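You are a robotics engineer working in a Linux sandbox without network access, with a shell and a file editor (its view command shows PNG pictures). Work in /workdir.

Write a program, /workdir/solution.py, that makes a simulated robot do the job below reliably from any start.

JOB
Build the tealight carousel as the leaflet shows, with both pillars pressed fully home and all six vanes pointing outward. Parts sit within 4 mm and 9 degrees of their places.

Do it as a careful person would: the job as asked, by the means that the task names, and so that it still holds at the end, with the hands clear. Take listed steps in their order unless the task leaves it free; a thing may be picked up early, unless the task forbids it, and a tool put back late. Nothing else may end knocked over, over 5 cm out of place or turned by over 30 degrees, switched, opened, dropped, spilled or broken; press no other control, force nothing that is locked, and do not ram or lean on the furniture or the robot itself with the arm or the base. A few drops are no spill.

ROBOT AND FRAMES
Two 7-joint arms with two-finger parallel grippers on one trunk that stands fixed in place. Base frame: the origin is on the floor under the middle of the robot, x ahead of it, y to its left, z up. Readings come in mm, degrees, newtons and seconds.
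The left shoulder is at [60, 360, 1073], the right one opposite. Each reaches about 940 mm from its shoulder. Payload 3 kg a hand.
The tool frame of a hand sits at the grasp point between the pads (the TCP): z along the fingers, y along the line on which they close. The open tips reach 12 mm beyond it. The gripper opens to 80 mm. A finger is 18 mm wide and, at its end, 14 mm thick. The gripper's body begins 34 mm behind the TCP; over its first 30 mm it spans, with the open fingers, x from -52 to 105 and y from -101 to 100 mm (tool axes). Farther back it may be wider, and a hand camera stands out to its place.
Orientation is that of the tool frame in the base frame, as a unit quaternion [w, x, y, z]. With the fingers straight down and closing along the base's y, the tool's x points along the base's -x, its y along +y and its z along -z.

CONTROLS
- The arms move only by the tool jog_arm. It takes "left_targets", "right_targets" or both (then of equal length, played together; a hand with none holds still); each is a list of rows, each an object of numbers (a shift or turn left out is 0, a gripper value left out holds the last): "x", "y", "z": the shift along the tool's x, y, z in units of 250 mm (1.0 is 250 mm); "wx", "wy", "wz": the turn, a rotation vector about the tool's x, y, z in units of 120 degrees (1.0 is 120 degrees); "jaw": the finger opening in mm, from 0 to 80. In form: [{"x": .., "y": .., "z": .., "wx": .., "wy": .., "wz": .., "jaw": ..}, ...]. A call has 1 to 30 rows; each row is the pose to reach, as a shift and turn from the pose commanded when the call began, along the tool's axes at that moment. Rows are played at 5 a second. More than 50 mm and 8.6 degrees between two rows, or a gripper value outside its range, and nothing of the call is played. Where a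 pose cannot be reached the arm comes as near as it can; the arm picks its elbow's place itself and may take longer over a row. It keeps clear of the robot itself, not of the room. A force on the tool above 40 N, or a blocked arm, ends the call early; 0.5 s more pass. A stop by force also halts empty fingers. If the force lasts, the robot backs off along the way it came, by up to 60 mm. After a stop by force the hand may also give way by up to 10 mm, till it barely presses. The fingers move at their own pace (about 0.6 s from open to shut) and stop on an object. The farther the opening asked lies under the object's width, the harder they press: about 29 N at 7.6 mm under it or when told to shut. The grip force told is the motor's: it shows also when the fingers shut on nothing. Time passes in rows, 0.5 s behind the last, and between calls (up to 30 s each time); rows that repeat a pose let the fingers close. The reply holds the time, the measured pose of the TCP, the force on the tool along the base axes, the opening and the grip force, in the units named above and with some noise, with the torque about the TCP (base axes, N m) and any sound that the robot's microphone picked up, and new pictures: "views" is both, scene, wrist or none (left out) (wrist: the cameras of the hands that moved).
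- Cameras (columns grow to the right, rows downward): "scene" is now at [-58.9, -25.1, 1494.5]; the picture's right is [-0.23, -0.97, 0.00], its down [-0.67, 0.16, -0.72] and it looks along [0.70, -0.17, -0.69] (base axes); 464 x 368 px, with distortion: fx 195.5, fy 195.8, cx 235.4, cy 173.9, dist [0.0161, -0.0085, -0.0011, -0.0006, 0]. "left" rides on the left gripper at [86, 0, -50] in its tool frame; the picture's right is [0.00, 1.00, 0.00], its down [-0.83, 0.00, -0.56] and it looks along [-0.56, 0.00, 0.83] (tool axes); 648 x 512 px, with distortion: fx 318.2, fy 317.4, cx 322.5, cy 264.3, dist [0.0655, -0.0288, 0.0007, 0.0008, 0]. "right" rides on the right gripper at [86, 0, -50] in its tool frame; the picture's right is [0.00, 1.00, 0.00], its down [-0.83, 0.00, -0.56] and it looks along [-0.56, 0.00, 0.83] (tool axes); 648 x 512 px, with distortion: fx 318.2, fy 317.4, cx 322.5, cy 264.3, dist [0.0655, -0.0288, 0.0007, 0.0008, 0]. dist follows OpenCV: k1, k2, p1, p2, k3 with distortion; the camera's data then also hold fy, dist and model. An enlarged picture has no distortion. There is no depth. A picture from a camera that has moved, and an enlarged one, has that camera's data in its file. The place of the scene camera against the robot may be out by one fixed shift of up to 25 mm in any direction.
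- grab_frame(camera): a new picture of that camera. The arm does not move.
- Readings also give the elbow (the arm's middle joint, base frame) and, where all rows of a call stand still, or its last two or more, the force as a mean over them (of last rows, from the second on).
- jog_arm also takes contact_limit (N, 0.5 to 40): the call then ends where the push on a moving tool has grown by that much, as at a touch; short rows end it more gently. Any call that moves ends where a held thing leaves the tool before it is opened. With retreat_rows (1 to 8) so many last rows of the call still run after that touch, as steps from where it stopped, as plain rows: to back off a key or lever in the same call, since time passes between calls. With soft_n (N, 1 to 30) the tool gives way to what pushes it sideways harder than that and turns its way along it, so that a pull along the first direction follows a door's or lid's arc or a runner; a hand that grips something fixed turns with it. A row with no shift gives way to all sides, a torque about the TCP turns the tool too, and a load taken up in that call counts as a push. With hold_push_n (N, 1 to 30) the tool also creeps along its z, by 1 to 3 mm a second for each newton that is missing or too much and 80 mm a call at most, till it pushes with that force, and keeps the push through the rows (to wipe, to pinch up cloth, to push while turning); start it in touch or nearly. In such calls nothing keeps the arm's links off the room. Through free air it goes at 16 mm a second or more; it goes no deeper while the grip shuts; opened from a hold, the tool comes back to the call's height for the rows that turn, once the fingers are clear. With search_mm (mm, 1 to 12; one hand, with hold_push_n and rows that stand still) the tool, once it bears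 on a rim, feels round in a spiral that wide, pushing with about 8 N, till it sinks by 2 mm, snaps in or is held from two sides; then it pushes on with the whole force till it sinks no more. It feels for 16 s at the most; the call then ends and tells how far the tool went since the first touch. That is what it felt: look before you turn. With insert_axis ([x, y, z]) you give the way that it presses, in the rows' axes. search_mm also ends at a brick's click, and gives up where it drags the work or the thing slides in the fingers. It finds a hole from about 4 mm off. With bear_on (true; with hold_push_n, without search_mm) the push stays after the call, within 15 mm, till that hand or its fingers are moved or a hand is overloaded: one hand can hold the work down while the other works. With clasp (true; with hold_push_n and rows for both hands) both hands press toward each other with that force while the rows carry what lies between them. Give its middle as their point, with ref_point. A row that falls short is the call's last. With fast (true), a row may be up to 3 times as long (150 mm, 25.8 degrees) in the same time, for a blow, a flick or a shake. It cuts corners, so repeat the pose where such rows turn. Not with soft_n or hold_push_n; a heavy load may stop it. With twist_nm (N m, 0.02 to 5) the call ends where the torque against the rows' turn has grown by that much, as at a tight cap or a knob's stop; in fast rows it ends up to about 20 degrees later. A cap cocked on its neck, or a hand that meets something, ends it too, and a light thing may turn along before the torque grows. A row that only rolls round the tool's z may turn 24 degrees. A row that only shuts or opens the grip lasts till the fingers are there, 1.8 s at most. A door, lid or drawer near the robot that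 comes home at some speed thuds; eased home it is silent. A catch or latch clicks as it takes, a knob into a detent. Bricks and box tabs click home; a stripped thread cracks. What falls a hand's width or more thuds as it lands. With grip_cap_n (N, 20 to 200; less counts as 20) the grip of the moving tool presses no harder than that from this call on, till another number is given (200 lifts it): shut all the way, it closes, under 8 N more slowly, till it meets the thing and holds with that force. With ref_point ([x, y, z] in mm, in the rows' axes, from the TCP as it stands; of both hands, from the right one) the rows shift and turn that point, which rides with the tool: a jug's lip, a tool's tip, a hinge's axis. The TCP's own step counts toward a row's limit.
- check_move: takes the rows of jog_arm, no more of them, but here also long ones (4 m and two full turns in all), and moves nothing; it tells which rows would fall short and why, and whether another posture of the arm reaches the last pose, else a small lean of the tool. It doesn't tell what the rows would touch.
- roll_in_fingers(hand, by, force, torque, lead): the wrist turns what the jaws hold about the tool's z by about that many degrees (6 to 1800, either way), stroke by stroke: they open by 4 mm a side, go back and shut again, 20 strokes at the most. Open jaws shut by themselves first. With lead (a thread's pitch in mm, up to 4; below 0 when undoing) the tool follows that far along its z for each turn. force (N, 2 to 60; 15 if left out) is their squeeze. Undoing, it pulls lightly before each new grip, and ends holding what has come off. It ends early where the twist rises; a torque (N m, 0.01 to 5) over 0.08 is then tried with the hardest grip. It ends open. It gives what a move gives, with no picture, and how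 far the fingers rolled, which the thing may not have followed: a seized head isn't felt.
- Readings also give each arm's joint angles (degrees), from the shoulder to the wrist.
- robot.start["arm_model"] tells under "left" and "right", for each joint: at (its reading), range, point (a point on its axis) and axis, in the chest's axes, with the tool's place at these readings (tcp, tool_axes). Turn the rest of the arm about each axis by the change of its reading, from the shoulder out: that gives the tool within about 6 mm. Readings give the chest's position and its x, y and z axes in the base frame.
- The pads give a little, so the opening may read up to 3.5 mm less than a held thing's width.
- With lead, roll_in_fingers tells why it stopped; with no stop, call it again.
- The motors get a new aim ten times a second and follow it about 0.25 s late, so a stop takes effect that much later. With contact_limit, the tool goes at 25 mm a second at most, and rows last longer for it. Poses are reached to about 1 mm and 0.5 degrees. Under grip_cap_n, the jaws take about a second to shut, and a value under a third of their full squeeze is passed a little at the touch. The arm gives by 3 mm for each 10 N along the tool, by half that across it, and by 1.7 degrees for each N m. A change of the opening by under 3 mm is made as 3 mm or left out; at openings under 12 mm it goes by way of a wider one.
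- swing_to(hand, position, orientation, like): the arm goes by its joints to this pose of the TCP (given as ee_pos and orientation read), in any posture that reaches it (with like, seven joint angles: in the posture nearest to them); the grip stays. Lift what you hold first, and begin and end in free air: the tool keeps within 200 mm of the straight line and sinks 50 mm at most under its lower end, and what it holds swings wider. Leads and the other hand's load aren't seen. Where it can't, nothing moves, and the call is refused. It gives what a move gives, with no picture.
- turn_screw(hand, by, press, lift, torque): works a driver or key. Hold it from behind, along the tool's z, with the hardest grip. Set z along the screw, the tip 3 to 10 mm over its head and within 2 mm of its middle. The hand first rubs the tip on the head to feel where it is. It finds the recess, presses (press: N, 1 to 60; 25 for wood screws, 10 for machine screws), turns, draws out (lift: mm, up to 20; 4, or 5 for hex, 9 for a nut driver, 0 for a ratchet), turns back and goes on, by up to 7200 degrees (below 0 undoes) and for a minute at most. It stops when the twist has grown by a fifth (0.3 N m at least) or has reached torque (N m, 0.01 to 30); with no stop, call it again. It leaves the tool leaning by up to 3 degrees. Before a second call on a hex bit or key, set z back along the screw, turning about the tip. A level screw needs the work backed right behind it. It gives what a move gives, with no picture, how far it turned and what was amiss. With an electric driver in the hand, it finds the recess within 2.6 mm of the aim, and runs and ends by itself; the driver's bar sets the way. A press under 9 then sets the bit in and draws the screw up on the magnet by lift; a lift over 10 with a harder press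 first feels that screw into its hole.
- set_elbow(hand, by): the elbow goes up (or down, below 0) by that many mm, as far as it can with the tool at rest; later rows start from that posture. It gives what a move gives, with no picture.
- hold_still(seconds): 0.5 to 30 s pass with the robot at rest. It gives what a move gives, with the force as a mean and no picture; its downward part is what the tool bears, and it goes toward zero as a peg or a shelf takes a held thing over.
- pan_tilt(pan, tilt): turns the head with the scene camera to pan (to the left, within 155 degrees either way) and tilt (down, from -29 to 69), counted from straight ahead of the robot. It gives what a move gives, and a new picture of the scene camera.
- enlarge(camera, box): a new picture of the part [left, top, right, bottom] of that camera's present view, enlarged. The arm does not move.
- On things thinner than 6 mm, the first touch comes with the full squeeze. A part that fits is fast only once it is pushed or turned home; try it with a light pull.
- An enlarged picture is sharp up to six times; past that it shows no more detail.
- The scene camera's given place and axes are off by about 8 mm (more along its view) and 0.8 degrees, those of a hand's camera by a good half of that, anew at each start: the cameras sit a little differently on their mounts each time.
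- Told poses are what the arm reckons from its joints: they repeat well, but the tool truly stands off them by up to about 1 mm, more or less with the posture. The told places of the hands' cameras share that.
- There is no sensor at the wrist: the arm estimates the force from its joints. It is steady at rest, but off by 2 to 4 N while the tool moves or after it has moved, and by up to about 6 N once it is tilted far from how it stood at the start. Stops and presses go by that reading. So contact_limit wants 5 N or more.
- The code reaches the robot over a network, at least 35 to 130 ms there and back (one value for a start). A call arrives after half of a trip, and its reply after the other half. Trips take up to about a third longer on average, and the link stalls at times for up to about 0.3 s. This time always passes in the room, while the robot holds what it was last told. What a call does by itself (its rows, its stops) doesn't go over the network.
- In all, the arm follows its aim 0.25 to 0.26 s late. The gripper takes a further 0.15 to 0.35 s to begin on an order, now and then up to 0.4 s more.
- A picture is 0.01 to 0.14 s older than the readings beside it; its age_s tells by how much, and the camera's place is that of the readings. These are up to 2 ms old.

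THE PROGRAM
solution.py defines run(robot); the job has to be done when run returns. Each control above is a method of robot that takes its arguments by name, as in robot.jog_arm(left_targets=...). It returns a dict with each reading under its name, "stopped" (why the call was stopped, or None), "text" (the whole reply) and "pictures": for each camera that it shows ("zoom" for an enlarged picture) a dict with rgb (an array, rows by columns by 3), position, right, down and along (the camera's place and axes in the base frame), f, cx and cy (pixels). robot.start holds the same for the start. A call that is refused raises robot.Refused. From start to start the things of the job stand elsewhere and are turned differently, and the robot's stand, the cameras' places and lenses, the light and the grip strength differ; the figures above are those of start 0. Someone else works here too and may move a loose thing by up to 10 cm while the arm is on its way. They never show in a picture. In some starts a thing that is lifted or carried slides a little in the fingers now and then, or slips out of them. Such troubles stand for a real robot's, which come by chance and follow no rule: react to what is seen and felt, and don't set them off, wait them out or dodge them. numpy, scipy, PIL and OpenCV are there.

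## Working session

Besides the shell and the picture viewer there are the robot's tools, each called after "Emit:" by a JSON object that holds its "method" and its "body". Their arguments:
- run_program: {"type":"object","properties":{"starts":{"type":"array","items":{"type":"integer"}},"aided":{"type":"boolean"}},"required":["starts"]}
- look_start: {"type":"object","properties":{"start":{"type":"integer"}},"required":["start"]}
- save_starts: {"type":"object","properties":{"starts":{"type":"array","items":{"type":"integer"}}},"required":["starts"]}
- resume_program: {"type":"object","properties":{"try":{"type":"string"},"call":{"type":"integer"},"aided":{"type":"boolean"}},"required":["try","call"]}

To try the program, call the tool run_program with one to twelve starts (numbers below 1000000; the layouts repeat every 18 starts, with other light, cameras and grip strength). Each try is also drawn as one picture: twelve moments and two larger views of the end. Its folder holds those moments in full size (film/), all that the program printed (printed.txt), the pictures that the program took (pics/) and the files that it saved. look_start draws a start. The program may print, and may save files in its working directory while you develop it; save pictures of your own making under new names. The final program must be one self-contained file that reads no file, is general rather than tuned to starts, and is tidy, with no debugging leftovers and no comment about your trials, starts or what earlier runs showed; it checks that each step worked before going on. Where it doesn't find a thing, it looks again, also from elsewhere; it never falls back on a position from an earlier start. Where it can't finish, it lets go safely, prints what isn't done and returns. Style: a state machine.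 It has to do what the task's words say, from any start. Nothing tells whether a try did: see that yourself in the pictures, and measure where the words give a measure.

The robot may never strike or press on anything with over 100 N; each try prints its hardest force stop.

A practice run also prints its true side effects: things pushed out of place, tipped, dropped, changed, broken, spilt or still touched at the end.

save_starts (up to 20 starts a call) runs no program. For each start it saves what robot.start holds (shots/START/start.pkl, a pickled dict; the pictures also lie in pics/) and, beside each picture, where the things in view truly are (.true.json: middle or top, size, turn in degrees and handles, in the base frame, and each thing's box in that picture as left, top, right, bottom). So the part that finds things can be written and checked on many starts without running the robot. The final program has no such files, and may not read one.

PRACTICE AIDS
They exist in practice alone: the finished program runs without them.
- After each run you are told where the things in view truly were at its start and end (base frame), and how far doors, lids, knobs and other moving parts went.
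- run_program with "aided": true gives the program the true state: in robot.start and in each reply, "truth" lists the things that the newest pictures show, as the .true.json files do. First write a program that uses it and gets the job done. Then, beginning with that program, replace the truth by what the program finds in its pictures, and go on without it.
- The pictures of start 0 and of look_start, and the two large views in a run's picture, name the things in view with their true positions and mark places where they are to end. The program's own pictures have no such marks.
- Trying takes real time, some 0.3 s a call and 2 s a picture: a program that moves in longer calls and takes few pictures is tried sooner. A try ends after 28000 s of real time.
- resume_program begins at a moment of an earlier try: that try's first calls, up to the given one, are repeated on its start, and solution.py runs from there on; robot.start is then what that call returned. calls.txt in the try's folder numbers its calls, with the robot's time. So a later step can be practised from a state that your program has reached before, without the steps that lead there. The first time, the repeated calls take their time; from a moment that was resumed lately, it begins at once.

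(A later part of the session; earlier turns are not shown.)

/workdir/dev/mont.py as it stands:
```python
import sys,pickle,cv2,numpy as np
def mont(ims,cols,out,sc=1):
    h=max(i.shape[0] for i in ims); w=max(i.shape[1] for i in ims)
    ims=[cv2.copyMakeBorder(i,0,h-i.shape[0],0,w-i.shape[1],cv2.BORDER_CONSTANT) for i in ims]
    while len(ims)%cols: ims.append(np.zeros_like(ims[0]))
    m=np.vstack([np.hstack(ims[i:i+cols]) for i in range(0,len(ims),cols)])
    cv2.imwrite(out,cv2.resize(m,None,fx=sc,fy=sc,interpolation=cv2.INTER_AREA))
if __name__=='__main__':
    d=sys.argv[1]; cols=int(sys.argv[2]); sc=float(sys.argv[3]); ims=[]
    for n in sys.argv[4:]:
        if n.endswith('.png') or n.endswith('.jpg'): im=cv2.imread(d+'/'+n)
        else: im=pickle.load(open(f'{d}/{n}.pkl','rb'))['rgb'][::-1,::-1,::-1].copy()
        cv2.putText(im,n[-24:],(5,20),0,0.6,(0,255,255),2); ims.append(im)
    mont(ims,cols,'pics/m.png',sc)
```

```bash
cd /workdir && cat src/c_vision.py src/d_search.py
```

```text
# ---------------------------------------------------------------------------------------------------------------------
# Vision: fitting the models to the edges in pictures
# ---------------------------------------------------------------------------------------------------------------------

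CONTRAST = np.array([[1 / 3, 1, 0], [1 / 3, -1, 1], [1 / 3, 0, -1]], np.float32) * np.float32([1, 2, 2])


KINDRED = {"wood": "warm", "walnut": "warm", "brass": "warm", "white": "grey", "metal": "grey"}


def ramp(values, low, high):
    return np.clip((values - low) / (high - low), 0, 1)


def chroma(rgb):
    return -np.diff(np.log(rgb + 3), axis=-1)


def colour_shares(rgb, cast):
    """How much each pixel is of each colour, from 0 to 1. The cast is the chroma that the camera gives to the mat."""
    a, b = np.moveaxis(chroma(rgb) - cast, -1, 0)
    red, green = ramp(a - 1.2 * np.maximum(b, 0), 0.3, 0.5), ramp(-a, 0.18, 0.34)
    warm = ramp(a + b, 0.2, 0.36) * (1 - red) * (1 - green)
    walnut = warm * ramp(a - b, 0.04, 0.13)
    grey = 1 - np.maximum(np.maximum(red, green), warm)
    return {"red": red, "green": green, "warm": warm, "walnut": walnut, "wood": warm - walnut, "grey": grey,
            "brass": warm * ramp(b, 0.35, 0.55), "white": grey * ramp(a, 0.01, 0.05), "metal": 0 * grey}


class View:
    """A picture without distortion, with the pose of its camera and the hands as they stood when it was taken."""

    def __init__(self, picture, pose, hand, cast, blockers=()):
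        self.rgb = picture["rgb"].astype(np.float32)
        self.focal, self.middle = picture["f"], np.array([picture["cx"], picture["cy"]])
        self.size = np.array(self.rgb.shape[1::-1])
        self.pose, self.hand, self.cast, self.blockers = pose, hand, cast, list(blockers)
        self.pads = None

    def project(self, points):
        """Pixels and depths of points of the base frame."""
        local = (points - origin(self.pose)) @ self.pose[:3, :3]
        depth = np.maximum(local[..., 2], 1.0)
        return local[..., :2] / depth[..., None] * self.focal + self.middle, depth

    def shows(self, pixels, border=0):
        return ((pixels >= border) & (pixels <= self.size - 1 - border)).all(-1)


def sample(image, pixels):
    """The image's values at an N x M x 2 array of pixels."""
    return cv2.remap(image, pixels.astype(np.float32), None, cv2.INTER_LINEAR, borderMode=cv2.BORDER_REPLICATE)


def lumps_on_rays(eye, points, bodies):
    """Yields body, lump and where each ray enters and leaves it, for the lumps that come near any of the rays."""
    rays = unit(points - eye)
    for body in bodies:
        if length(np.cross(rays, body.centre - eye)).min() < body.shape.radius:
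            back = inverse(body.pose)
            local_eye, local_points = carry(back, eye)[0], carry(back, points)
            local_rays = rays @ body.pose[:3, :3]
            for lump in body.shape.lumps:
                near = length(np.cross(local_rays, lump.centre - local_eye)) < lump.radius
                if near.any():
                    enter, leave = np.ones(len(points)), np.zeros(len(points))
                    enter[near], leave[near] = lump.crossing(local_eye, local_points[near])
                    yield body, lump, enter, leave


def outline(body, view, scene, count=240):
    """Points on the body's visible outlines, the outward normals of their planes of sight, and their pieces."""
    eye = carry(inverse(body.pose), origin(view.pose))[0]
    pieces = body.shape.pieces
    edges, owners = [], []
    for i, piece in enumerate(pieces):
        sight = eye - piece.edges[:, 0]
        if isinstance(piece, Mark):
            seen = ((sight * piece.must_face).sum(1) > 0) & ((sight * piece.must_not_face).sum(1) < 0)
            seen &= angle(sight, -piece.must_not_face[0]) < 75
        else:
            seen = (sight[:, None] * piece.edge_normals).sum(-1).prod(1) < 0
        edges.append(piece.edges[seen])
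        owners += [i] * seen.sum()
    edges, owners = np.concatenate(edges), np.array(owners, int)
    span = length(np.cross(unit(edges[:, 0] - eye), unit(edges[:, 1] - eye)))
    span *= np.array([(sum(span[owners == i]) + 1e-6) ** -0.3 for i in range(len(pieces))])[owners]
    at = np.interp((np.arange(count) + 0.5) / count * span.sum(), np.append(0, span.cumsum()), np.arange(len(span) + 1))
    edges, owners = edges[at.astype(int)], owners[at.astype(int)]
    points = edges[:, 0] + (at % 1)[:, None] * (edges[:, 1] - edges[:, 0])
    normals = unit(np.cross(edges[:, 0] - eye, edges[:, 1] - eye))
    inside = np.array([piece.centre for piece in pieces])[owners] - eye
    normals *= -np.sign((normals * inside).sum(1))[:, None]
    colours = body.shape.colours[owners]

    world = carry(body.pose, points)
    keep = view.shows(view.project(world)[0], 6)
    beside = carry(body.pose, points + 0.4 * normals)
    marked = np.array([isinstance(piece, Mark) for piece in pieces])[owners]
    others = [other for other in scene if other is not body] + view.blockers
    for other, lump, enter, leave in lumps_on_rays(origin(view.pose), beside, [body] + others):
        crossed = (leave > enter) & ~(marked & (lump is body.shape.lumps[0]) & (other is body))
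        keep &= ~(crossed & (enter < 0.998)) & ~(crossed & (colours == lump.colour) & (other is body))
    return points[keep], normals[keep], owners[keep]


def edge_candidates(view, points, normals, colours, reach, count=4):
    """For each outline point, the likeliest edges within reach: their planes of sight (camera axes) and scores."""
    pixels, depth = view.project(points)
    across = unit((normals @ view.pose[:3, :3])[:, :2])
    along = across[:, ::-1] * (1, -1)
    wanted = reach * view.focal / np.median(depth)
    pitch = max(1.0, wanted / 24)
    steps = np.arange(-int(wanted / pitch) - 8, int(wanted / pitch) + 9) * pitch
    lines = pixels[:, None] + steps[:, None] * across[:, None]
    rgb = sum(sample(view.rgb, lines + k * pitch * along[:, None]) for k in (-2, -1, 0, 1, 2)) / 5
    tones = rgb @ CONTRAST
    slope = ndimage.gaussian_filter1d(tones, 1.2, axis=1, order=1)
    size = length(slope)
    strength = size / (ndimage.uniform_filter1d(tones[..., 0], 7, axis=1) + 15)
    score = strength / (strength + 0.04) * side_agreement(view, rgb, slope, colours)
    before, after = np.roll(size, 1, 1), np.roll(size, -1, 1)
    score *= (size >= before) & (size > after) & view.shows(lines, 2)
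    score[:, :6] = score[:, -6:] = 0
    offset = steps + pitch * 0.5 * (after - before) / np.maximum(2 * size - before - after, 1e-6)
    best = np.argsort(-score, axis=1)[:, :count]
    score, offset = np.take_along_axis(score, best, 1), np.take_along_axis(offset, best, 1)
    found = pixels[:, None] + np.where(score > 0, offset, 0)[..., None] * across[:, None] - view.middle
    planes = np.dstack([np.repeat(across[:, None], count, 1), -(found * across[:, None]).sum(-1) / view.focal])
    return unit(planes), score


def side_agreement(view, rgb, slope, colours):
    """How well the colours on the two sides of each spot on the lines suit the edge of a piece of its colour."""
    shares = colour_shares(rgb, view.cast)
    agreement = np.ones(rgb.shape[:2])
    for colour in set(colours):
        rows = colours == colour
        if colour in ("shade", "black"):
            agreement[rows] = np.where(slope[rows, :, 0] > 0, 1.0, 0.1)
        else:
            own = ndimage.uniform_filter1d(shares[colour][rows], 3, axis=1)
            kin = ndimage.uniform_filter1d(shares[KINDRED.get(colour, colour)][rows], 3, axis=1)
            agreement[rows] = (0.15 + 0.85 * np.roll(kin, 3, 1)) * (1 - 0.6 * np.roll(own, -4, 1))
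    return agreement


def fit(loose, views, scene, reaches=(3.0, 1.2, 0.6), drift=None, mounts=False):
    """Moves the loose bodies till their outlines lie on the edges in the views.

    loose maps each body to how far it may be off (x, y, z and the three turns). drift gives, for each hand, how far
    its pictures may have been taken from their told poses. With mounts, one common correction of each hand's camera
    is found as well. Returns for each body the share of its outline that was found, and these corrections.
    """
    bodies = list(loose)
    hands = sorted({view.hand for view in views}) if mounts else []
    drift = drift or {}
    spreads = [loose[body] for body in bodies] + [(6, 6, 6, 0.8, 0.8, 0.8)] * len(hands)
    spreads += [drift.get(view.hand, 0.2) * np.array([1, 1, 1, 0.15, 0.15, 0.15]) for view in views]
    stiffness = 1 / np.square(np.array(spreads, float).ravel())
    x = np.zeros((len(spreads), 6))
    blocks = [[len(bodies) + len(hands) + j] + [len(bodies) + i for i, hand in enumerate(hands) if hand == view.hand]
              for j, view in enumerate(views)]
    body_starts, view_starts = [body.pose for body in bodies], [view.pose for view in views]
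    for reach in reaches:
        matches = []
        for (i, body), (j, view) in itertools.product(enumerate(bodies), enumerate(views)):
            if body.shape is OPEN_PADS and body is not view.pads:
                continue
            points, normals, owners = outline(body, view, scene)
            if len(points) > 5:
                world, normals = carry(body.pose, points), normals @ body.pose[:3, :3].T
                colours = body.shape.colours[owners]
                matches.append((i, j, points) + edge_candidates(view, world, normals, colours, reach))
        for width in reach * np.array([0.7, 0.5, 0.35, 0.25, 0.25]):
            curvature, pull = np.diag(stiffness), stiffness * x.ravel()
            found, wanted = np.zeros((2, len(bodies)))
            for i, j, points, planes, scores in matches:
                body, view = bodies[i], views[j]
                world = carry(body.pose, points)
                local = (world - origin(view.pose)) @ view.pose[:3, :3]
                pixel = np.median(local[:, 2]) / view.focal
                errors = (planes * local[:, None]).sum(-1)
                weights = scores / (1 + np.square(errors / max(width, 0.6 * pixel))) ** 2
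                rows = np.arange(len(points)), weights.argmax(1)
                error, weight, plane = errors[rows], weights[rows], planes[rows]
                normal = plane @ view.pose[:3, :3].T
                of_body = np.hstack([normal, np.radians(np.cross(world - origin(body.pose), normal))])
                of_view = -np.hstack([plane, np.radians(np.cross(local, plane))])
                jacobian = np.hstack([of_body] + [of_view] * len(blocks[j]))
                index = (6 * np.array([i] + blocks[j])[:, None] + np.arange(6)).ravel()
                weighted = jacobian.T * weight / np.square(0.3 + 1.5 * pixel)
                curvature[np.ix_(index, index)] += weighted @ jacobian
                pull[index] += weighted @ error
                found[i] += ((np.abs(error) < 0.3 + pixel) * np.minimum(scores[rows] / 0.3, 1)).sum()
                wanted[i] += len(points)
            x -= np.linalg.solve(curvature, pull).reshape(-1, 6)
            for i, body in enumerate(bodies):
                body.pose = nudged(body_starts[i], x[i])
            for j, view in enumerate(views):
                view.pose = view_starts[j] @ nudged(HERE, x[blocks[j]].sum(0))
    for view, pose in zip(views, view_starts):
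        view.fitted, view.pose = view.pose, pose
    support = dict(zip(bodies, found / np.maximum(wanted, 40)))
    return support, {hand: nudged(HERE, x[len(bodies) + i]) for i, hand in enumerate(hands)}
# ---------------------------------------------------------------------------------------------------------------------
# Vision: finding things by their colour
# ---------------------------------------------------------------------------------------------------------------------

RANDOM = np.random.default_rng(0)
ON_TOP = np.array([1, 1, 0, 0, 0, 1.0])


def silhouettes(view, bodies, margin, colours=None):
    """The mask of the bodies' lumps in the view (of these colours only, if given), widened by the margin in mm."""
    mask = np.zeros(view.rgb.shape[:2], np.uint8)
    for body in bodies:
        for piece in list(body.shape.lumps) + list(body.shape.marks):
            if colours is None or piece.colour in colours:
                pixels, depth = view.project(carry(body.pose, piece.edges[:, 0] if isinstance(piece, Mark) else piece.corners))
                if depth.min() > 10 and (pixels.max(0) > 0).all() and (pixels.min(0) < view.size).all():
                    hull = cv2.convexHull(pixels.round().astype(np.int32))
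                    cv2.fillConvexPoly(mask, hull, 1)
                    cv2.polylines(mask, [hull], True, 1, int(2 * margin * view.focal / depth.mean()) + 1)
    return mask > 0


class Evidence:
    """Where a view shows colours that the known bodies don't account for."""

    def __init__(self, view, colours, known, margin=1.5):
        self.view, self.maps = view, {}
        rgb = cv2.GaussianBlur(view.rgb, (0, 0), 1.0 if view.focal > 600 else 0.6)
        shares = colour_shares(rgb, view.cast)
        hidden = silhouettes(view, view.blockers, 2.0)
        covered = silhouettes(view, known, margin) | (shares["grey"] < 0.5)
        light = rgb.mean(2)
        mat = np.percentile(light[~hidden & ~covered], 50) if (~hidden & ~covered).any() else np.inf
        shares["white"] = shares["white"] * (light > 1.12 * mat)
        shares["brass"] = shares["wood"]
        shares["black"] = light < 0.45 * mat
        for colour in colours:
            alike = ("wood", "walnut", "brass") if KINDRED.get(colour) == "warm" else (colour,)
            explained = silhouettes(view, known, margin, alike) & (shares[KINDRED.get(colour, colour)] > 0.3)
            own = (shares[colour] > 0.45) & ~explained & ~hidden
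            floor = np.where(covered, -0.3, -0.3 if colour == "white" else -1.0)
            floor[explained | hidden] = 0
            away = cv2.distanceTransform((~own).astype(np.uint8), cv2.DIST_L2, 3) / view.focal
            self.maps[colour] = np.dstack([np.minimum(away, 1), floor]).astype(np.float32)

    def rate(self, points, colour, blur):
        """1 for points on the colour, -1 for points more than blur off it, and 0 where the view can't tell."""
        pixels, depth = self.view.project(points)
        away, floor = np.moveaxis(sample(self.maps[colour], pixels), -1, 0)
        shown = self.view.shows(pixels) & (depth > 20)
        return np.maximum(1 - 2 * away * depth / blur, floor) * shown, shown


def rating(shape, poses, evidence, blur):
    """How well the shape at each pose agrees with the colours in the views, from -1 to 1."""
    total, seen, count = 0, 0, 0
    for colour, dots in shape.dots.items():
        points = carry(poses, dots).astype(np.float32)
        count += len(dots)
        for source in evidence:
            value, shown = source.rate(points, colour, blur)
            total, seen = total + value.sum(1), seen + shown.sum(1)
    return total / np.maximum(seen, count * min(2, len(evidence)))


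def improved(shape, poses, freedom, evidence, start, floor=-np.inf, keep=120, rounds=14):
    """The best of the poses after a random descent from steps of the start size. freedom scales each pose's steps."""
    per_mm = np.array([1, 1, 1] + [60 / shape.radius] * 3)
    poses = poses @ shift(shape.centre)
    for size in np.geomspace(start, 0.4, rounds):
        at = poses @ shift(-shape.centre)
        scores = rating(shape, at, evidence, 1.5 * size + 1) - 0.04 * freedom[:, 2]
        scores -= 0.05 * np.maximum(floor - carry(at, shape.corners[::3])[..., 2].min(1), 0)
        order = np.argsort(-scores).reshape(-1)
        best = order[:keep] if len(poses) != 6 * keep else scores.reshape(6, keep).argmax(0) * keep + np.arange(keep)
        if size < start / 3 and keep > 30:
            best, keep = best[np.argsort(-scores[best])[:30]], 30
        leaders, scores = at[best], scores[best]
        freedom = np.tile(freedom[best], (6, 1))
        steps = RANDOM.normal(size=freedom.shape) * freedom * per_mm * size * 0.6
        steps[:keep] = 0
        poses = nudged(np.tile(poses[best], (6, 1, 1)), steps)
    order = np.argsort(-scores)
    return leaders[order], scores[order]


def guesses(shape, evidence, low, high, top, count=3000, tumbled=True):
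    """Poses on the top, between the corners low and high, that put the shape onto spots of its colour."""
    colour, dots = next(iter(shape.dots.items()))
    rests = shape.rests if tumbled else np.array(shape.stands)
    odds = np.where(np.arange(len(rests)) < len(shape.stands), 2.0, 1.0)
    poses = rests[RANDOM.choice(len(rests), count, p=odds / odds.sum())]
    freedom = np.tile(ON_TOP, (count, 1))
    if tumbled:
        askew = np.arange(count) % 4 == 0
        tipped = turn(RANDOM.normal(size=(askew.sum(), 3)) * 25) @ poses[askew]
        lift = RANDOM.choice([0, 0, 10, BASE_TOP], len(tipped)) - carry(tipped, shape.corners)[..., 2].min(1)
        poses[askew], freedom[askew] = shift(np.outer(lift, Z)) @ tipped, 1
    poses = shift(top * Z) @ about(Z, RANDOM.uniform(0, 360, count)) @ poses
    anchors = carry(poses, dots)[np.arange(count), RANDOM.integers(len(dots), size=count)]
    pitch = max(2.0, np.sqrt(np.prod(high - low) / 16000))
    grid = np.stack(np.meshgrid(np.arange(low[0], high[0], pitch), np.arange(low[1], high[1], pitch)), -1)
    levels, which = np.unique(np.round((anchors[:, 2] - top) / 8), return_inverse=True)
    for k, level in enumerate(levels):
        spots = np.dstack([grid, np.full(grid.shape[:2], top + 8 * level)])
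        value, shown = np.sum([source.rate(spots, colour, 8.0) for source in evidence], 0)
        odds = np.maximum(value / np.maximum(shown, min(2, len(evidence))), 0).ravel() ** 4 + 1e-12
        rows = which == k
        picked = grid.reshape(-1, 2)[RANDOM.choice(len(odds), rows.sum(), p=odds / odds.sum())]
        poses[rows, :2, 3] += picked - anchors[rows, :2]
    return poses, freedom


def spun(shape, pose, views):
    """The pose turned about the shape's own axis so that its holes lie on the darkest spots."""
    poses = pose @ about(Z, np.arange(0, 360 / shape.symmetry, 1.5))
    contrast = np.zeros(len(poses))
    for view in views:
        light = np.log(cv2.GaussianBlur(view.rgb.mean(2), (0, 0), 1.0) + 10)
        for mark in shape.marks:
            rim = mark.edges[:, 0] - mark.centre
            inner, outer = (view.project(carry(poses, mark.centre + rim * k))[0] for k in (0.6, 1.6))
            step = np.median(sample(light, outer), 1) - sample(light, inner).mean(1)
            contrast += np.clip(step, -0.3, 0.6) * view.shows(outer).all(1)
    return poses[contrast.argmax()]


Find = namedtuple("Find", "pose colour edges")


def settle_on_edges(shape, poses, views, evidence, known, slack, tries=3, drift=None):
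    """Fits the first few distinct poses to the edges, and returns the best result."""
    tried, finds = [], []
    for pose in poses:
        signature = carry(pose, shape.centre + np.outer([0, 1], Z * shape.radius))
        if shape.symmetry == 1:
            signature = carry(pose, shape.corners)
        if len(tried) < tries and all(length(signature - other).max() > 5 for other in tried):
            tried.append(signature)
            body = Body(shape, pose)
            if shape in (BASE, TURNTABLE, HUB):
                fit({body: slack}, views, known, (4.0, 2.0), drift)
                body.pose = spun(shape, body.pose, views)
            support = fit({body: slack}, views, known, (4.0, 2.0, 1.0), drift)[0][body]
            finds.append(Find(body.pose, rating(shape, body.pose[None], evidence, 2.0)[0], support))
    return max(finds, key=lambda find: find.colour + find.edges)
```

```bash
cd /workdir && cat dev/lib.py dev/kin.py dev/t8.py dev/lib0.py; cat tab.py
```

```text
import glob,pickle,sys,time,json
for _f in sorted(glob.glob('/workdir/src/*.py')): exec(compile(open(_f).read(),_f,'exec'))
np.set_printoptions(precision=2,suppress=True,linewidth=170)
sys.path.insert(0,'/workdir/dev')
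from mont import mont
def load(n): return pickle.load(open('/workdir/'+n+'.pkl','rb'))
CAMP=np.array([86.,0,-50]); CAMR=Rotation.from_matrix(np.array([[0,1,0],[-0.828,0,-0.5607],[-0.5607,0,0.828]]).T).as_matrix()
DX0={'right':np.array([4.049, 2.329, -7.294, -0.255, -0.121, -0.647]),'left':np.array([3.978, 2.259, -5.319, 0.317, -0.181, 0.733])}
def mkview(p,dx=None):
    if isinstance(p,str): p=load(p)
    e,E=p['ee']; pose=frame(p['right'],p['down'],p['along'],e+E@CAMP)
    if dx is not None: pose=pose@(nudged(HERE,dx[p['hand']]) if dx[p['hand']].ndim==1 else dx[p['hand']])
    if 'dist' in p:
        K=np.array([[p['f'],0,p['cx']],[0,p['fy'],p['cy']],[0,0,1]]); N=K.copy(); N[1,1]=N[0,0]
        m=cv2.initUndistortRectifyMap(K,np.array(p['dist']),None,N,(648,512),cv2.CV_32FC1)
        p=dict(p,rgb=cv2.remap(p['rgb'],*m,cv2.INTER_CUBIC,borderMode=cv2.BORDER_REPLICATE))
    v=View(p,pose,p['hand'],np.array([0,0.1])); v.tool=frame(*E.T,e); v.raw=p; return v
def overlay(view,bodies,scene=(),sc=1.0,crop=None,label=''):
    keep=view.pose; view.pose=getattr(view,'fitted',keep)
    im=np.clip(view.rgb[...,::-1]*1.25,0,255).astype('u1'); im=cv2.resize(im,None,fx=sc,fy=sc,interpolation=cv2.INTER_CUBIC); allp=[]
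    for b in bodies:
        pts,_,_=outline(b,view,scene,400)
        if len(pts)==0: continue
        u=(view.project(carry(b.pose,pts))[0]+0.5)*sc-0.5; allp.append(u)
        for x,y in u: cv2.circle(im,(int(x*16),int(y*16)),10,(255,255,0),-1,cv2.LINE_AA,4)
    view.pose=keep
    if crop and allp:
        u=np.concatenate(allp); lo=np.maximum(u.min(0)-crop,0).astype(int); hi=(u.max(0)+crop).astype(int); im=im[lo[1]:hi[1],lo[0]:hi[0]]
    im=im[::-1,::-1].copy(); cv2.putText(im,label,(4,16),0,0.5,(0,255,255),1); return im
def residuals(b,views,scene=(),reach=1.0):
    """per sample: local point, outward normal, signed distance of the found edge outside the model"""
    out=[]
    for v in views:
        keep=v.pose; v.pose=getattr(v,'fitted',keep)
        pts,n,c=outline(b,v,scene,600)
        if len(pts)>5:
            w=carry(b.pose,pts); pl,s=edge_candidates(v,w,n@b.pose[:3,:3].T,b.shape.colours[c],reach)
            e=-(pl*((w-origin(v.pose))@v.pose[:3,:3])[:,None]).sum(-1); k=(s/(1+(e/reach*2)**2)).argmax(1); r=np.arange(len(k))
            out.append(np.c_[pts,n,e[r,k],s[r,k]])
        v.pose=keep
    return np.concatenate(out)
FREE=(5,5,5,10,10,10); FLAT=(8,8,0.01,0.01,0.01,10)
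def truth(s):
    seen={}
    for f in glob.glob(f'/workdir/shots/{s}/pics/*.true.json'):
        for t in json.load(open(f))['things']: seen[(t['name'],tuple(t['centre']))]=t
    return list(seen.values())
UP={'carousel base':BASE,'cross beam':BEAM,'finial':FINIAL,'fir tree':TREE,'rotor hub':HUB,'scented tealight':TEALIGHT}
def survey(s,m=None):
    vs=[mkview(f'surv/{s}/s{i}',m) for i in range(9)]
    for v in vs: v.pads=Body(OPEN_PADS,v.tool); v.blockers=[Body(hand_shape(80,False),v.tool)]
    return vs
def setcast(vs):
    P=np.array(list(itertools.product(np.arange(570,900,8.),np.arange(-500,50,8.),[740.])))
    for v in vs: u,_=v.project(P); v.c=chroma(sample(v.rgb,u[None])[0][v.shows(u)])
    for h in('left','right'):
        c=np.median(np.concatenate([v.c for v in vs if v.hand==h]),0)
        for v in vs:
            if v.hand==h: v.cast=c
    return vs
import numpy as np
from scipy.spatial.transform import Rotation as Rot
def rot(a,t):
    K=np.array([[0,-a[2],a[1]],[a[2],0,-a[0]],[-a[1],a[0],0]]); return np.eye(3)+np.sin(t)*K+(1-np.cos(t))*K@K
class Kin:
    def __init__(s,start,h):
        m=start['arm_model'][h]; c=np.array(start['chest position'])
        s.q0=np.radians(m['at']); s.lim=np.radians(m['range']); s.p=np.array(m['point'])+c
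        s.a=np.array(m['axis']); s.a/=np.linalg.norm(s.a,axis=1)[:,None]
        s.tcp=np.array(m['tcp'])+c; s.R=Rot.from_matrix(np.array(m['tool_axes']).T).as_matrix()
    def fk(s,q):
        R=np.eye(3); t=np.zeros(3); P=[];A=[]
        for i in range(7):
            P.append(R@s.p[i]+t); A.append(R@s.a[i])
            r=rot(s.a[i],q[i]-s.q0[i]); t=t+R@(s.p[i]-r@s.p[i]); R=R@r
        return R@s.tcp+t,R@s.R,np.array(P),np.array(A)
    def ik(s,p,R,q=None,it=80,margin=np.radians(3)):
        q=s.q0.copy() if q is None else q.copy()
        for k in range(it):
            x,Q,P,A=s.fk(q)
            e=np.r_[p-x,300*Rot.from_matrix(R@Q.T).as_rotvec()]
            n=np.linalg.norm(e)
            if n<0.3: break
            if n>100: e*=100/n
            J=np.r_[np.cross(A,x-P).T,300*A.T]
            q=np.clip(q+J.T@np.linalg.solve(J@J.T+100*np.eye(6),e),s.lim[:,0]+margin,s.lim[:,1]-margin)
        return q,n
exec(open('/workdir/dev/lib.py').read())
cal=pickle.load(open('dev/cal18.pkl','rb'))
for S in (VANE,TURNTABLE,TREE,HUB,PILLAR,TEALIGHT,FINIAL,BEAM): print(S.name,[(round(angle(r[:3,2],Z)),round(carry(r,S.centre)[0,2],1)) for r in S.rests],{k:len(v) for k,v in S.dots.items()})
NAME={v:k for k,v in UP.items()}; NAME.update({VANE:'vane',TURNTABLE:'turntable'})
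ims=[]
for s in map(int,sys.argv[1:]):
    vs=survey(s,cal[s][0]); T=truth(s); t0=time.time()
    for v in vs:
        P=np.dstack(np.meshgrid(np.arange(570,900,8.),np.arange(-500,0,8.),[740.])).reshape(-1,3) if 0 else np.array(list(itertools.product(np.arange(570,900,8.),np.arange(-500,50,8.),[740.])))
        u,_=v.project(P); k=v.shows(u); v.c=chroma(sample(v.rgb,u[None])[0][k])
    for h in('left','right'):
        c=np.median(np.concatenate([v.c for v in vs if v.hand==h]),0)
        for v in vs:
            if v.hand==h: v.cast=c
    known=[]; dy=50*(s in(5,12,15)); log=[]
    for S,n in [(BASE,1),(VANE_RACK,1),(PILLAR_RACK,1),(BEAM,1),(PILLAR,2),(TURNTABLE,1),(HUB,1),(TEALIGHT,4),(FINIAL,2),(TREE,2),(VANE,6)]:
        for i in range(n):
            ev=[Evidence(v,S.dots,known,2.5) for v in vs]
            P,F=guesses(S,ev,np.array([530,-660+dy]),np.array([980,(130 if S in(VANE_RACK,PILLAR_RACK) else 210)+dy]),740,tumbled=S not in(BASE,VANE_RACK,PILLAR_RACK))
            P,sc=improved(S,P,F,ev,8,739)
            f=settle_on_edges(S,P,vs,ev,known,(3,3,2,4,4,8),tries=2); b=Body(S,f.pose); known.append(b)
            c=[t for t in T if t['name']==NAME.get(S)]; e=min([length(b.centre-t['centre']) for t in c]+[999])
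            log.append('%s%s t%d c%.2f e%.2f d%.0f'%(S.name,b.centre.round().astype(int).tolist() if e>3 else '',angle(b.pose[:3,2],Z),f.colour,f.edges,e))
    print(s,round(time.time()-t0),' | '.join(log))
    ims+=[overlay(vs[i],known,known) for i in(0,2,6)]
mont(ims,3,'pics/m.png',1)
import numpy as np, pickle, cv2, time
from scipy.spatial.transform import Rotation as Rot
DOWN=np.array([[-1.,0,0],[0,1,0],[0,0,-1]])
def Rz(d): return Rot.from_euler('z',d,degrees=True).as_matrix()
def Ry(d): return Rot.from_euler('y',d,degrees=True).as_matrix()
def Rx(d): return Rot.from_euler('x',d,degrees=True).as_matrix()
def q2R(q): return Rot.from_quat([q[1],q[2],q[3],q[0]]).as_matrix()
def R2q(R):
    q=Rot.from_matrix(R).as_quat(); return [float(q[3]),float(q[0]),float(q[1]),float(q[2])]
CAMP=np.array([86.,0,-50]); CAMR=np.array([[0,1,0],[-0.828,0,-0.5607],[-0.5607,0,0.828]]).T
class Bot:
    def __init__(s,robot):
        s.r=robot; s.last=robot.start; s.n=0
        s.cmd={h:(np.array(robot.start[h+'_ee_pos']),q2R(robot.start[h+'_orientation'])) for h in('left','right')}
    def pose(s,h): return np.array(s.last[h+'_ee_pos']),q2R(s.last[h+'_orientation'])
    def move(s,h,p,R=None,jaw=None,step=40,astep=8,**kw):
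        p=np.array(p,float)
        while True:
            p0,R0=s.pose(h)
            R1=R0 if R is None else R
            d=R0.T@(p-p0); w=Rot.from_matrix(R0.T@R1).as_rotvec(degrees=True)
            n=int(max(1,np.ceil(np.linalg.norm(d)/step),np.ceil(np.linalg.norm(w)/astep)))
            rows=[]
            for i in range(1,min(n,30)+1):
                f=i/n
                r=dict(zip('xyz',(d*f/250).tolist())); r.update(zip(('wx','wy','wz'),(w*f/120).tolist()))
                if jaw is not None: r['jaw']=jaw
                rows.append(r)
            s.last=s.r.jog_arm(**{h+'_targets':rows},**kw)
            if n<=30 or s.last['stopped']: break
        p1,R2=s.pose(h)
        e=np.linalg.norm(p1-p); a=np.degrees(Rot.from_matrix(R2.T@R1).magnitude())
        if e>2 or a>1 or s.last['stopped']: print('move',h,p.round(1),'err',(p1-p).round(1),round(a,1),s.last['stopped'])
        return s.last
    def campose(s,eye,at,roll=0,upside=True):
        al=np.array(at,float)-np.array(eye,float); al/=np.linalg.norm(al)
        ri=Rz(roll)@np.array([0,1.,0]); ri-=al*(ri@al); ri/=np.linalg.norm(ri)
        dn=np.cross(al,ri)
        R=np.c_[ri,dn,al]@CAMR.T
        R=Rot.from_matrix(R).as_matrix()
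        return np.array(eye)-R@CAMP,R
    def grab(s,cam,name=None):
        r=s.r.grab_frame(camera=cam); p=r['pictures'][cam]
        if name: pickle.dump(r,open(name+'.pkl','wb'))
        return p
    def zoom(s,cam,box,name=None):
        r=s.r.enlarge(camera=cam,box=[int(b) for b in box]); p=r['pictures']['zoom']
        if name: pickle.dump(r,open(name+'.pkl','wb'))
        return p
def camof(b,h):
    p,R=b.pose(h); return p+R@CAMP,R@CAMR
def zoom_at(b,h,P,size,name=None):
    c,R=camof(b,h); v=R.T@(np.array(P,float)-c); pic=b.r.start['pictures'][h]
    x=v[:2]/v[2]; r2=x@x; k=1+pic['dist'][0]*r2+pic['dist'][1]*r2*r2
    u=x*k*pic['f']+[pic['cx'],pic['cy']]; w=max(54,size/2/v[2]*pic['f']); hh=w*512/648
    u=np.clip(u,[w,hh],[648-w,512-hh])
    r=b.r.enlarge(camera=h,box=[int(u[0]-w),int(u[1]-hh),int(u[0]+w),int(u[1]+hh)])
    p=r['pictures']['zoom']; p['ee']=b.pose(h); p['hand']=h; p['q']=b.last[h+'_joint angles']
    if name: pickle.dump(p,open(name+'.pkl','wb'))
    return p
def look(b,h,at,dist,az,el,roll=0):
    """az: heading of the view (0 = ahead), el: degrees below the horizon"""
    a,e=np.radians([az,el]); al=np.array([np.cos(e)*np.cos(a),np.cos(e)*np.sin(a),-np.sin(e)])
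    ri=np.array([-np.sin(a),np.cos(a),0]); dn=np.cross(al,ri)
    R=Rot.from_matrix(np.c_[ri,dn,al]@Rz(roll)@CAMR.T).as_matrix()
    p=np.array(at)-dist*al-R@CAMP
    b.move(h,p,R)
    b.last=b.r.hold_still(seconds=0.5)
def shot(b,h,name):
    p=b.r.grab_frame(camera=h)['pictures'][h]; p['ee']=b.pose(h); p['hand']=h; p['q']=b.last[h+'_joint angles']
    p['other']=b.pose('left' if h=='right' else 'right')
    pickle.dump(p,open(name+'.pkl','wb')); return p
def settle(b): b.last=b.r.hold_still(seconds=0.5)
import json,glob,pickle
for s in range(18):
    seen={}
    for f in glob.glob(f'shots/{s}/pics/*.true.json'):
        for t in json.load(open(f))['things']:
            seen[(t['name'],tuple(t['centre']))]=t
    st=pickle.load(open(f'shots/{s}/start.pkl','rb'))
    print('--- start',s,'L',st['left_ee_pos'],'R',st['right_ee_pos'],'chest',st['chest position'],st['head pan, tilt'])
    for k in sorted(seen):
        t=seen[k]; print('   %-17s'%t['name'],t['centre'],'yaw',t['yaw'],'tilt',t['tilt'],t['size'] if s==0 or t['name'] not in ('vane','scented tealight','finial','fir tree') else '', {a:b for a,b in t.items() if a not in('name','centre','yaw','tilt','size','box','foot_top_z')} or '')
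```

View /workdir/start0/pics/000_scene.png

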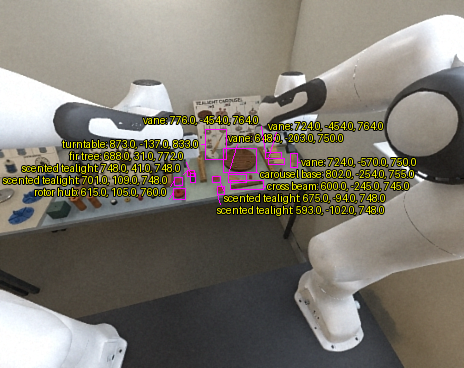

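```bash
cd /workdir && python3 tab.py | head -120; ls runs runs/004_start0 | head -80
```

```text
--- start 0 L [478.9, 75.3, 1043.6] R [512.4, -337.0, 1028.6] chest [0.1, 0.0, 1073.1] [-13.5, 43.6]
   carousel base     [802.0, -254.0, 755.0] yaw -94.0 tilt 0 [198.0, 198.0, 30.0] 
   cross beam        [600.0, -245.0, 745.0] yaw -90.0 tilt 0 [172.0, 22.0, 10.0] 
   finial            [647.0, -279.0, 753.0] yaw 134.0 tilt 0 [18.0, 18.0, 26.0] 
   finial            [659.0, -461.0, 753.0] yaw 107.0 tilt 0 [18.0, 18.0, 26.0] 
   fir tree          [688.0, 31.0, 772.0] yaw -124.0 tilt 0 [27.0, 27.0, 64.0] 
   fir tree          [854.0, 57.0, 772.0] yaw 159.0 tilt 0 [27.0, 27.0, 64.0] 
   rotor hub         [615.0, 105.0, 760.0] yaw -40.0 tilt 0 [57.0, 57.0, 40.0] 
   scented tealight  [593.0, -102.0, 748.0] yaw 77.0 tilt 0 [38.0, 38.0, 16.0] 
   scented tealight  [675.0, -94.0, 748.0] yaw 69.0 tilt 0 [38.0, 38.0, 16.0] 
   scented tealight  [701.0, 109.0, 748.0] yaw 33.0 tilt 0 [38.0, 38.0, 16.0] 
   scented tealight  [748.0, 41.0, 748.0] yaw 115.0 tilt 0 [38.0, 38.0, 16.0] 
   turntable         [873.0, -137.0, 833.0] yaw -87.0 tilt 29 [87.0, 87.0, 210.0] 
   vane              [648.0, -203.0, 750.0] yaw 65.0 tilt 83 [94.0, 34.0, 29.0] 
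   vane              [724.0, -570.0, 750.0] yaw -18.0 tilt 83 [94.0, 34.0, 29.0] 
   vane              [724.0, -454.0, 764.0] yaw -90.0 tilt 3 [94.0, 34.0, 29.0] 
   vane              [776.0, -454.0, 764.0] yaw -90.0 tilt 3 [94.0, 34.0, 29.0] 
--- start 1 L [578.6, 19.4, 1078.7] R [437.2, -389.6, 991.9] chest [-0.1, -0.1, 1072.8] [-12.1, 43.0]
   carousel base     [816.0, -241.0, 755.0] yaw -92.0 tilt 0 [198.0, 198.0, 30.0] 
   cross beam        [590.0, -228.0, 745.0] yaw -96.0 tilt 0 [172.0, 22.0, 10.0] 
   finial            [676.0, -194.0, 753.0] yaw 128.0 tilt 0  
   finial            [728.0, -371.0, 753.0] yaw -12.0 tilt 0  
   fir tree          [715.0, -101.0, 772.0] yaw -178.0 tilt 0  
   fir tree          [787.0, 105.0, 772.0] yaw 104.0 tilt 0  
   rotor hub         [678.0, 43.0, 760.0] yaw 94.0 tilt 0 [57.0, 57.0, 40.0] 
   scented tealight  [594.0, 126.0, 748.0] yaw 168.0 tilt 0  
   scented tealight  [605.0, -87.0, 748.0] yaw -11.0 tilt 0  
   scented tealight  [656.0, -326.0, 748.0] yaw -99.0 tilt 0  
   scented tealight  [895.0, -98.0, 748.0] yaw -179.0 tilt 0  
   turntable         [851.0, 61.0, 833.0] yaw 45.0 tilt 29 [87.0, 87.0, 210.0] 
   vane              [572.0, -453.0, 746.0] yaw -104.0 tilt 30  
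   vane              [672.0, -453.0, 764.0] yaw -90.0 tilt 4  
   vane              [724.0, -453.0, 764.0] yaw -90.0 tilt 3  
   vane              [776.0, -453.0, 764.0] yaw -90.0 tilt 3  
--- start 2 L [408.2, 44.7, 1056.3] R [461.7, -415.1, 1038.3] chest [-0.0, 0.0, 1072.8] [-13.3, 42.0]
   carousel base     [818.0, -261.0, 755.0] yaw 83.0 tilt 0 [198.0, 198.0, 30.0] 
   cross beam        [616.0, -236.0, 745.0] yaw -99.0 tilt 0 [172.0, 22.0, 10.0] 
   finial            [563.0, -227.0, 753.0] yaw -26.0 tilt 0  
   finial            [658.0, -348.0, 753.0] yaw 1.0 tilt 0  
   fir tree          [775.0, -93.0, 772.0] yaw -16.0 tilt 0  
   fir tree          [841.0, 38.0, 772.0] yaw -147.0 tilt 0  
   rotor hub         [621.0, 7.0, 760.0] yaw -87.0 tilt 0 [57.0, 57.0, 40.0] 
   scented tealight  [573.0, -88.0, 748.0] yaw 51.0 tilt 0  
   scented tealight  [637.0, 114.0, 748.0] yaw -112.0 tilt 0  
   scented tealight  [648.0, -100.0, 748.0] yaw 48.0 tilt 0  
   scented tealight  [705.0, 44.0, 748.0] yaw -167.0 tilt 0  
   turntable         [863.0, -131.0, 833.0] yaw -169.0 tilt 29 [87.0, 87.0, 210.0] 
   vane              [581.0, -344.0, 750.0] yaw 62.0 tilt 83  
   vane              [672.0, -453.0, 764.0] yaw -90.0 tilt 4  
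   vane              [724.0, -453.0, 764.0] yaw -90.0 tilt 3  
   vane              [776.0, -453.0, 764.0] yaw -90.0 tilt 3  
--- start 3 L [528.1, 28.2, 1025.9] R [520.2, -415.0, 1045.2] chest [0.1, -0.2, 1073.0] [-13.5, 39.3]
   carousel base     [818.0, -257.0, 755.0] yaw -86.0 tilt 0 [198.0, 198.0, 30.0] 
   cross beam        [603.0, -247.0, 745.0] yaw -96.0 tilt 0 [172.0, 22.0, 10.0] 
   finial            [620.0, -377.0, 753.0] yaw -106.0 tilt 0  
   finial            [683.0, -258.0, 753.0] yaw 0.0 tilt 0  
   fir tree          [667.0, 81.0, 772.0] yaw -179.0 tilt 0  
   fir tree          [740.0, 95.0, 772.0] yaw 40.0 tilt 0  
   rotor hub         [617.0, -20.0, 760.0] yaw -118.0 tilt 0 [57.0, 57.0, 40.0] 
   scented tealight  [598.0, -118.0, 748.0] yaw -86.0 tilt 0  
   scented tealight  [674.0, -202.0, 748.0] yaw -94.0 tilt 0  
   scented tealight  [720.0, -113.0, 748.0] yaw 5.0 tilt 0  
   scented tealight  [864.0, -107.0, 748.0] yaw -105.0 tilt 0  
   turntable         [843.0, 65.0, 833.0] yaw 92.0 tilt 29 [87.0, 87.0, 210.0] 
   vane              [621.0, -560.0, 750.0] yaw -79.0 tilt 83  
   vane              [724.0, -453.0, 764.0] yaw -90.0 tilt 3  
   vane              [727.0, -563.0, 750.0] yaw -20.0 tilt 83  
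   vane              [776.0, -453.0, 764.0] yaw -90.0 tilt 3  
--- start 4 L [408.9, 38.7, 1084.4] R [529.4, -407.4, 1031.0] chest [-0.1, 0.1, 1072.8] [-16.0, 42.8]
   carousel base     [813.0, -252.0, 755.0] yaw -97.0 tilt 0 [198.0, 198.0, 30.0] 
   cross beam        [604.0, -257.0, 745.0] yaw -94.0 tilt 0 [172.0, 22.0, 10.0] 
   finial            [564.0, 42.0, 753.0] yaw 144.0 tilt 0  
   finial            [667.0, -306.0, 753.0] yaw 83.0 tilt 0  
   fir tree          [632.0, -1.0, 772.0] yaw 64.0 tilt 0  
   fir tree          [886.0, 60.0, 772.0] yaw 138.0 tilt 0  
   rotor hub         [633.0, 65.0, 760.0] yaw 89.0 tilt 0 [57.0, 57.0, 40.0] 
   scented tealight  [604.0, -128.0, 748.0] yaw 100.0 tilt 0  
   scented tealight  [665.0, -170.0, 748.0] yaw -83.0 tilt 0  
   scented tealight  [683.0, -104.0, 748.0] yaw -80.0 tilt 0  
   scented tealight  [741.0, -100.0, 748.0] yaw -93.0 tilt 0  
   turntable         [841.0, -111.0, 833.0] yaw -154.0 tilt 29 [87.0, 87.0, 210.0] 
   vane              [573.0, -211.0, 745.0] yaw 34.0 tilt 31  
   vane              [620.0, -453.0, 764.0] yaw -90.0 tilt 4  
   vane              [621.0, -567.0, 750.0] yaw -4.0 tilt 83  
   vane              [760.0, -525.0, 750.0] yaw -88.0 tilt 83  
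--- start 5 L [428.2, 561.7, 988.6] R [497.6, -453.8, 1052.1] chest [-0.1, 0.1, 1073.2] [-6.1, 38.8]
   carousel base     [817.0, -201.0, 755.0] yaw -88.0 tilt 0 [198.0, 198.0, 30.0] 
   cross beam        [594.0, -135.0, 745.0] yaw -101.0 tilt 0 [172.0, 22.0, 10.0] 
   finial            [643.0, -253.0, 753.0] yaw 122.0 tilt 0  
   finial            [651.0, -69.0, 753.0] yaw 33.0 tilt 0  
   fir tree          [564.0, 96.0, 772.0] yaw -112.0 tilt 0  
   fir tree          [596.0, 13.0, 772.0] yaw -79.0 tilt 0  
   rotor hub         [645.0, 136.0, 760.0] yaw 130.0 tilt 0 [57.0, 57.0, 40.0] 
   scented tealight  [741.0, -37.0, 748.0] yaw -118.0 tilt 0  
   scented tealight  [768.0, 145.0, 748.0] yaw -15.0 tilt 0  
   scented tealight  [855.0, -63.0, 748.0] yaw 6.0 tilt 0  
   scented tealight  [857.0, 133.0, 748.0] yaw -86.0 tilt 0  
   turntable         [865.0, 25.0, 848.0] yaw -90.0 tilt 0 [87.0, 87.0, 210.0] 
   vane              [619.0, -201.0, 750.0] yaw 179.0 tilt 28  
   vane              [631.0, -296.0, 750.0] yaw 166.0 tilt 83  
   vane              [656.0, -495.0, 750.0] yaw 50.0 tilt 83  
   vane              [776.0, -403.0, 764.0] yaw -90.0 tilt 3  
--- start 6 L [482.7, 48.2, 991.3] R [539.9, -428.3, 1051.6] chest [0.1, 0.1, 1072.8] [-14.3, 42.4]
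   carousel base     [811.0, -263.0, 755.0] yaw -91.0 tilt 0 [198.0, 198.0, 30.0] 
   cross beam        [595.0, -241.0, 745.0] yaw -88.0 tilt 0 [172.0, 22.0, 10.0] 
   finial            [562.0, -49.0, 753.0] yaw 53.0 tilt 0  
   finial            [737.0, -104.0, 753.0] yaw -166.0 tilt 0  
   fir tree          [748.0, 69.0, 772.0] yaw 39.0 tilt 0  
   fir tree          [909.0, 101.0, 772.0] yaw 63.0 tilt 0  
   rotor hub         [612.0, 34.0, 760.0] yaw -174.0 tilt 0 [57.0, 57.0, 40.0] 
   scented tealight  [599.0, 112.0, 748.0] yaw 157.0 tilt 0  
   scented tealight  [646.0, -79.0, 748.0] yaw -17.0 tilt 0  
   scented tealight  [649.0, -195.0, 748.0] yaw -76.0 tilt 0  
   scented tealight  [668.0, -266.0, 748.0] yaw -57.0 tilt 0  
   turntable         [859.0, -107.0, 833.0] yaw 131.0 tilt 29 [87.0, 87.0, 210.0] 
   vane              [620.0, -454.0, 764.0] yaw -90.0 tilt 4  
   vane              [636.0, -367.0, 750.0] yaw -30.0 tilt 83  
   vane              [671.0, -509.0, 750.0] yaw -103.0 tilt 83  
   vane              [724.0, -454.0, 764.0] yaw -90.0 tilt 3  
--- start 7 L [407.1, 52.1, 1088.2] R [459.3, -390.2, 1030.4] chest [-0.1, 0.1, 1073.1] [-16.0, 35.6]
runs:
002_start1
003_start0
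004_start0
005_start0
006_start0
006_start1
006_start2
006_start3
006_start4
006_start5
006_start6
006_start7
006_start8
007_start10
007_start11
007_start12
007_start13
007_start14
007_start15
007_start16
007_start17
007_start9
008_start0
009_start0

runs/004_start0:
base0.pkl
base1.pkl
base10.pkl
base11.pkl
base2.pkl
base3.pkl
base4.pkl
base5.pkl
base6.pkl
base7.pkl
base8.pkl
base9.pkl
beam.pkl
beam1.pkl
beam2.pkl
calls.txt
film
film.png
fin.pkl
fin2.pkl
hole.pkl
hub.pkl
hub2.pkl
ph.pkl
pics
pil.pkl
pil1.pkl
pil2.pkl
printed.txt
ring.pkl
solution.py
tea.pkl
tree.pkl
v0.pkl
v1.pkl
v2.pkl
v3.pkl
v4.pkl
```

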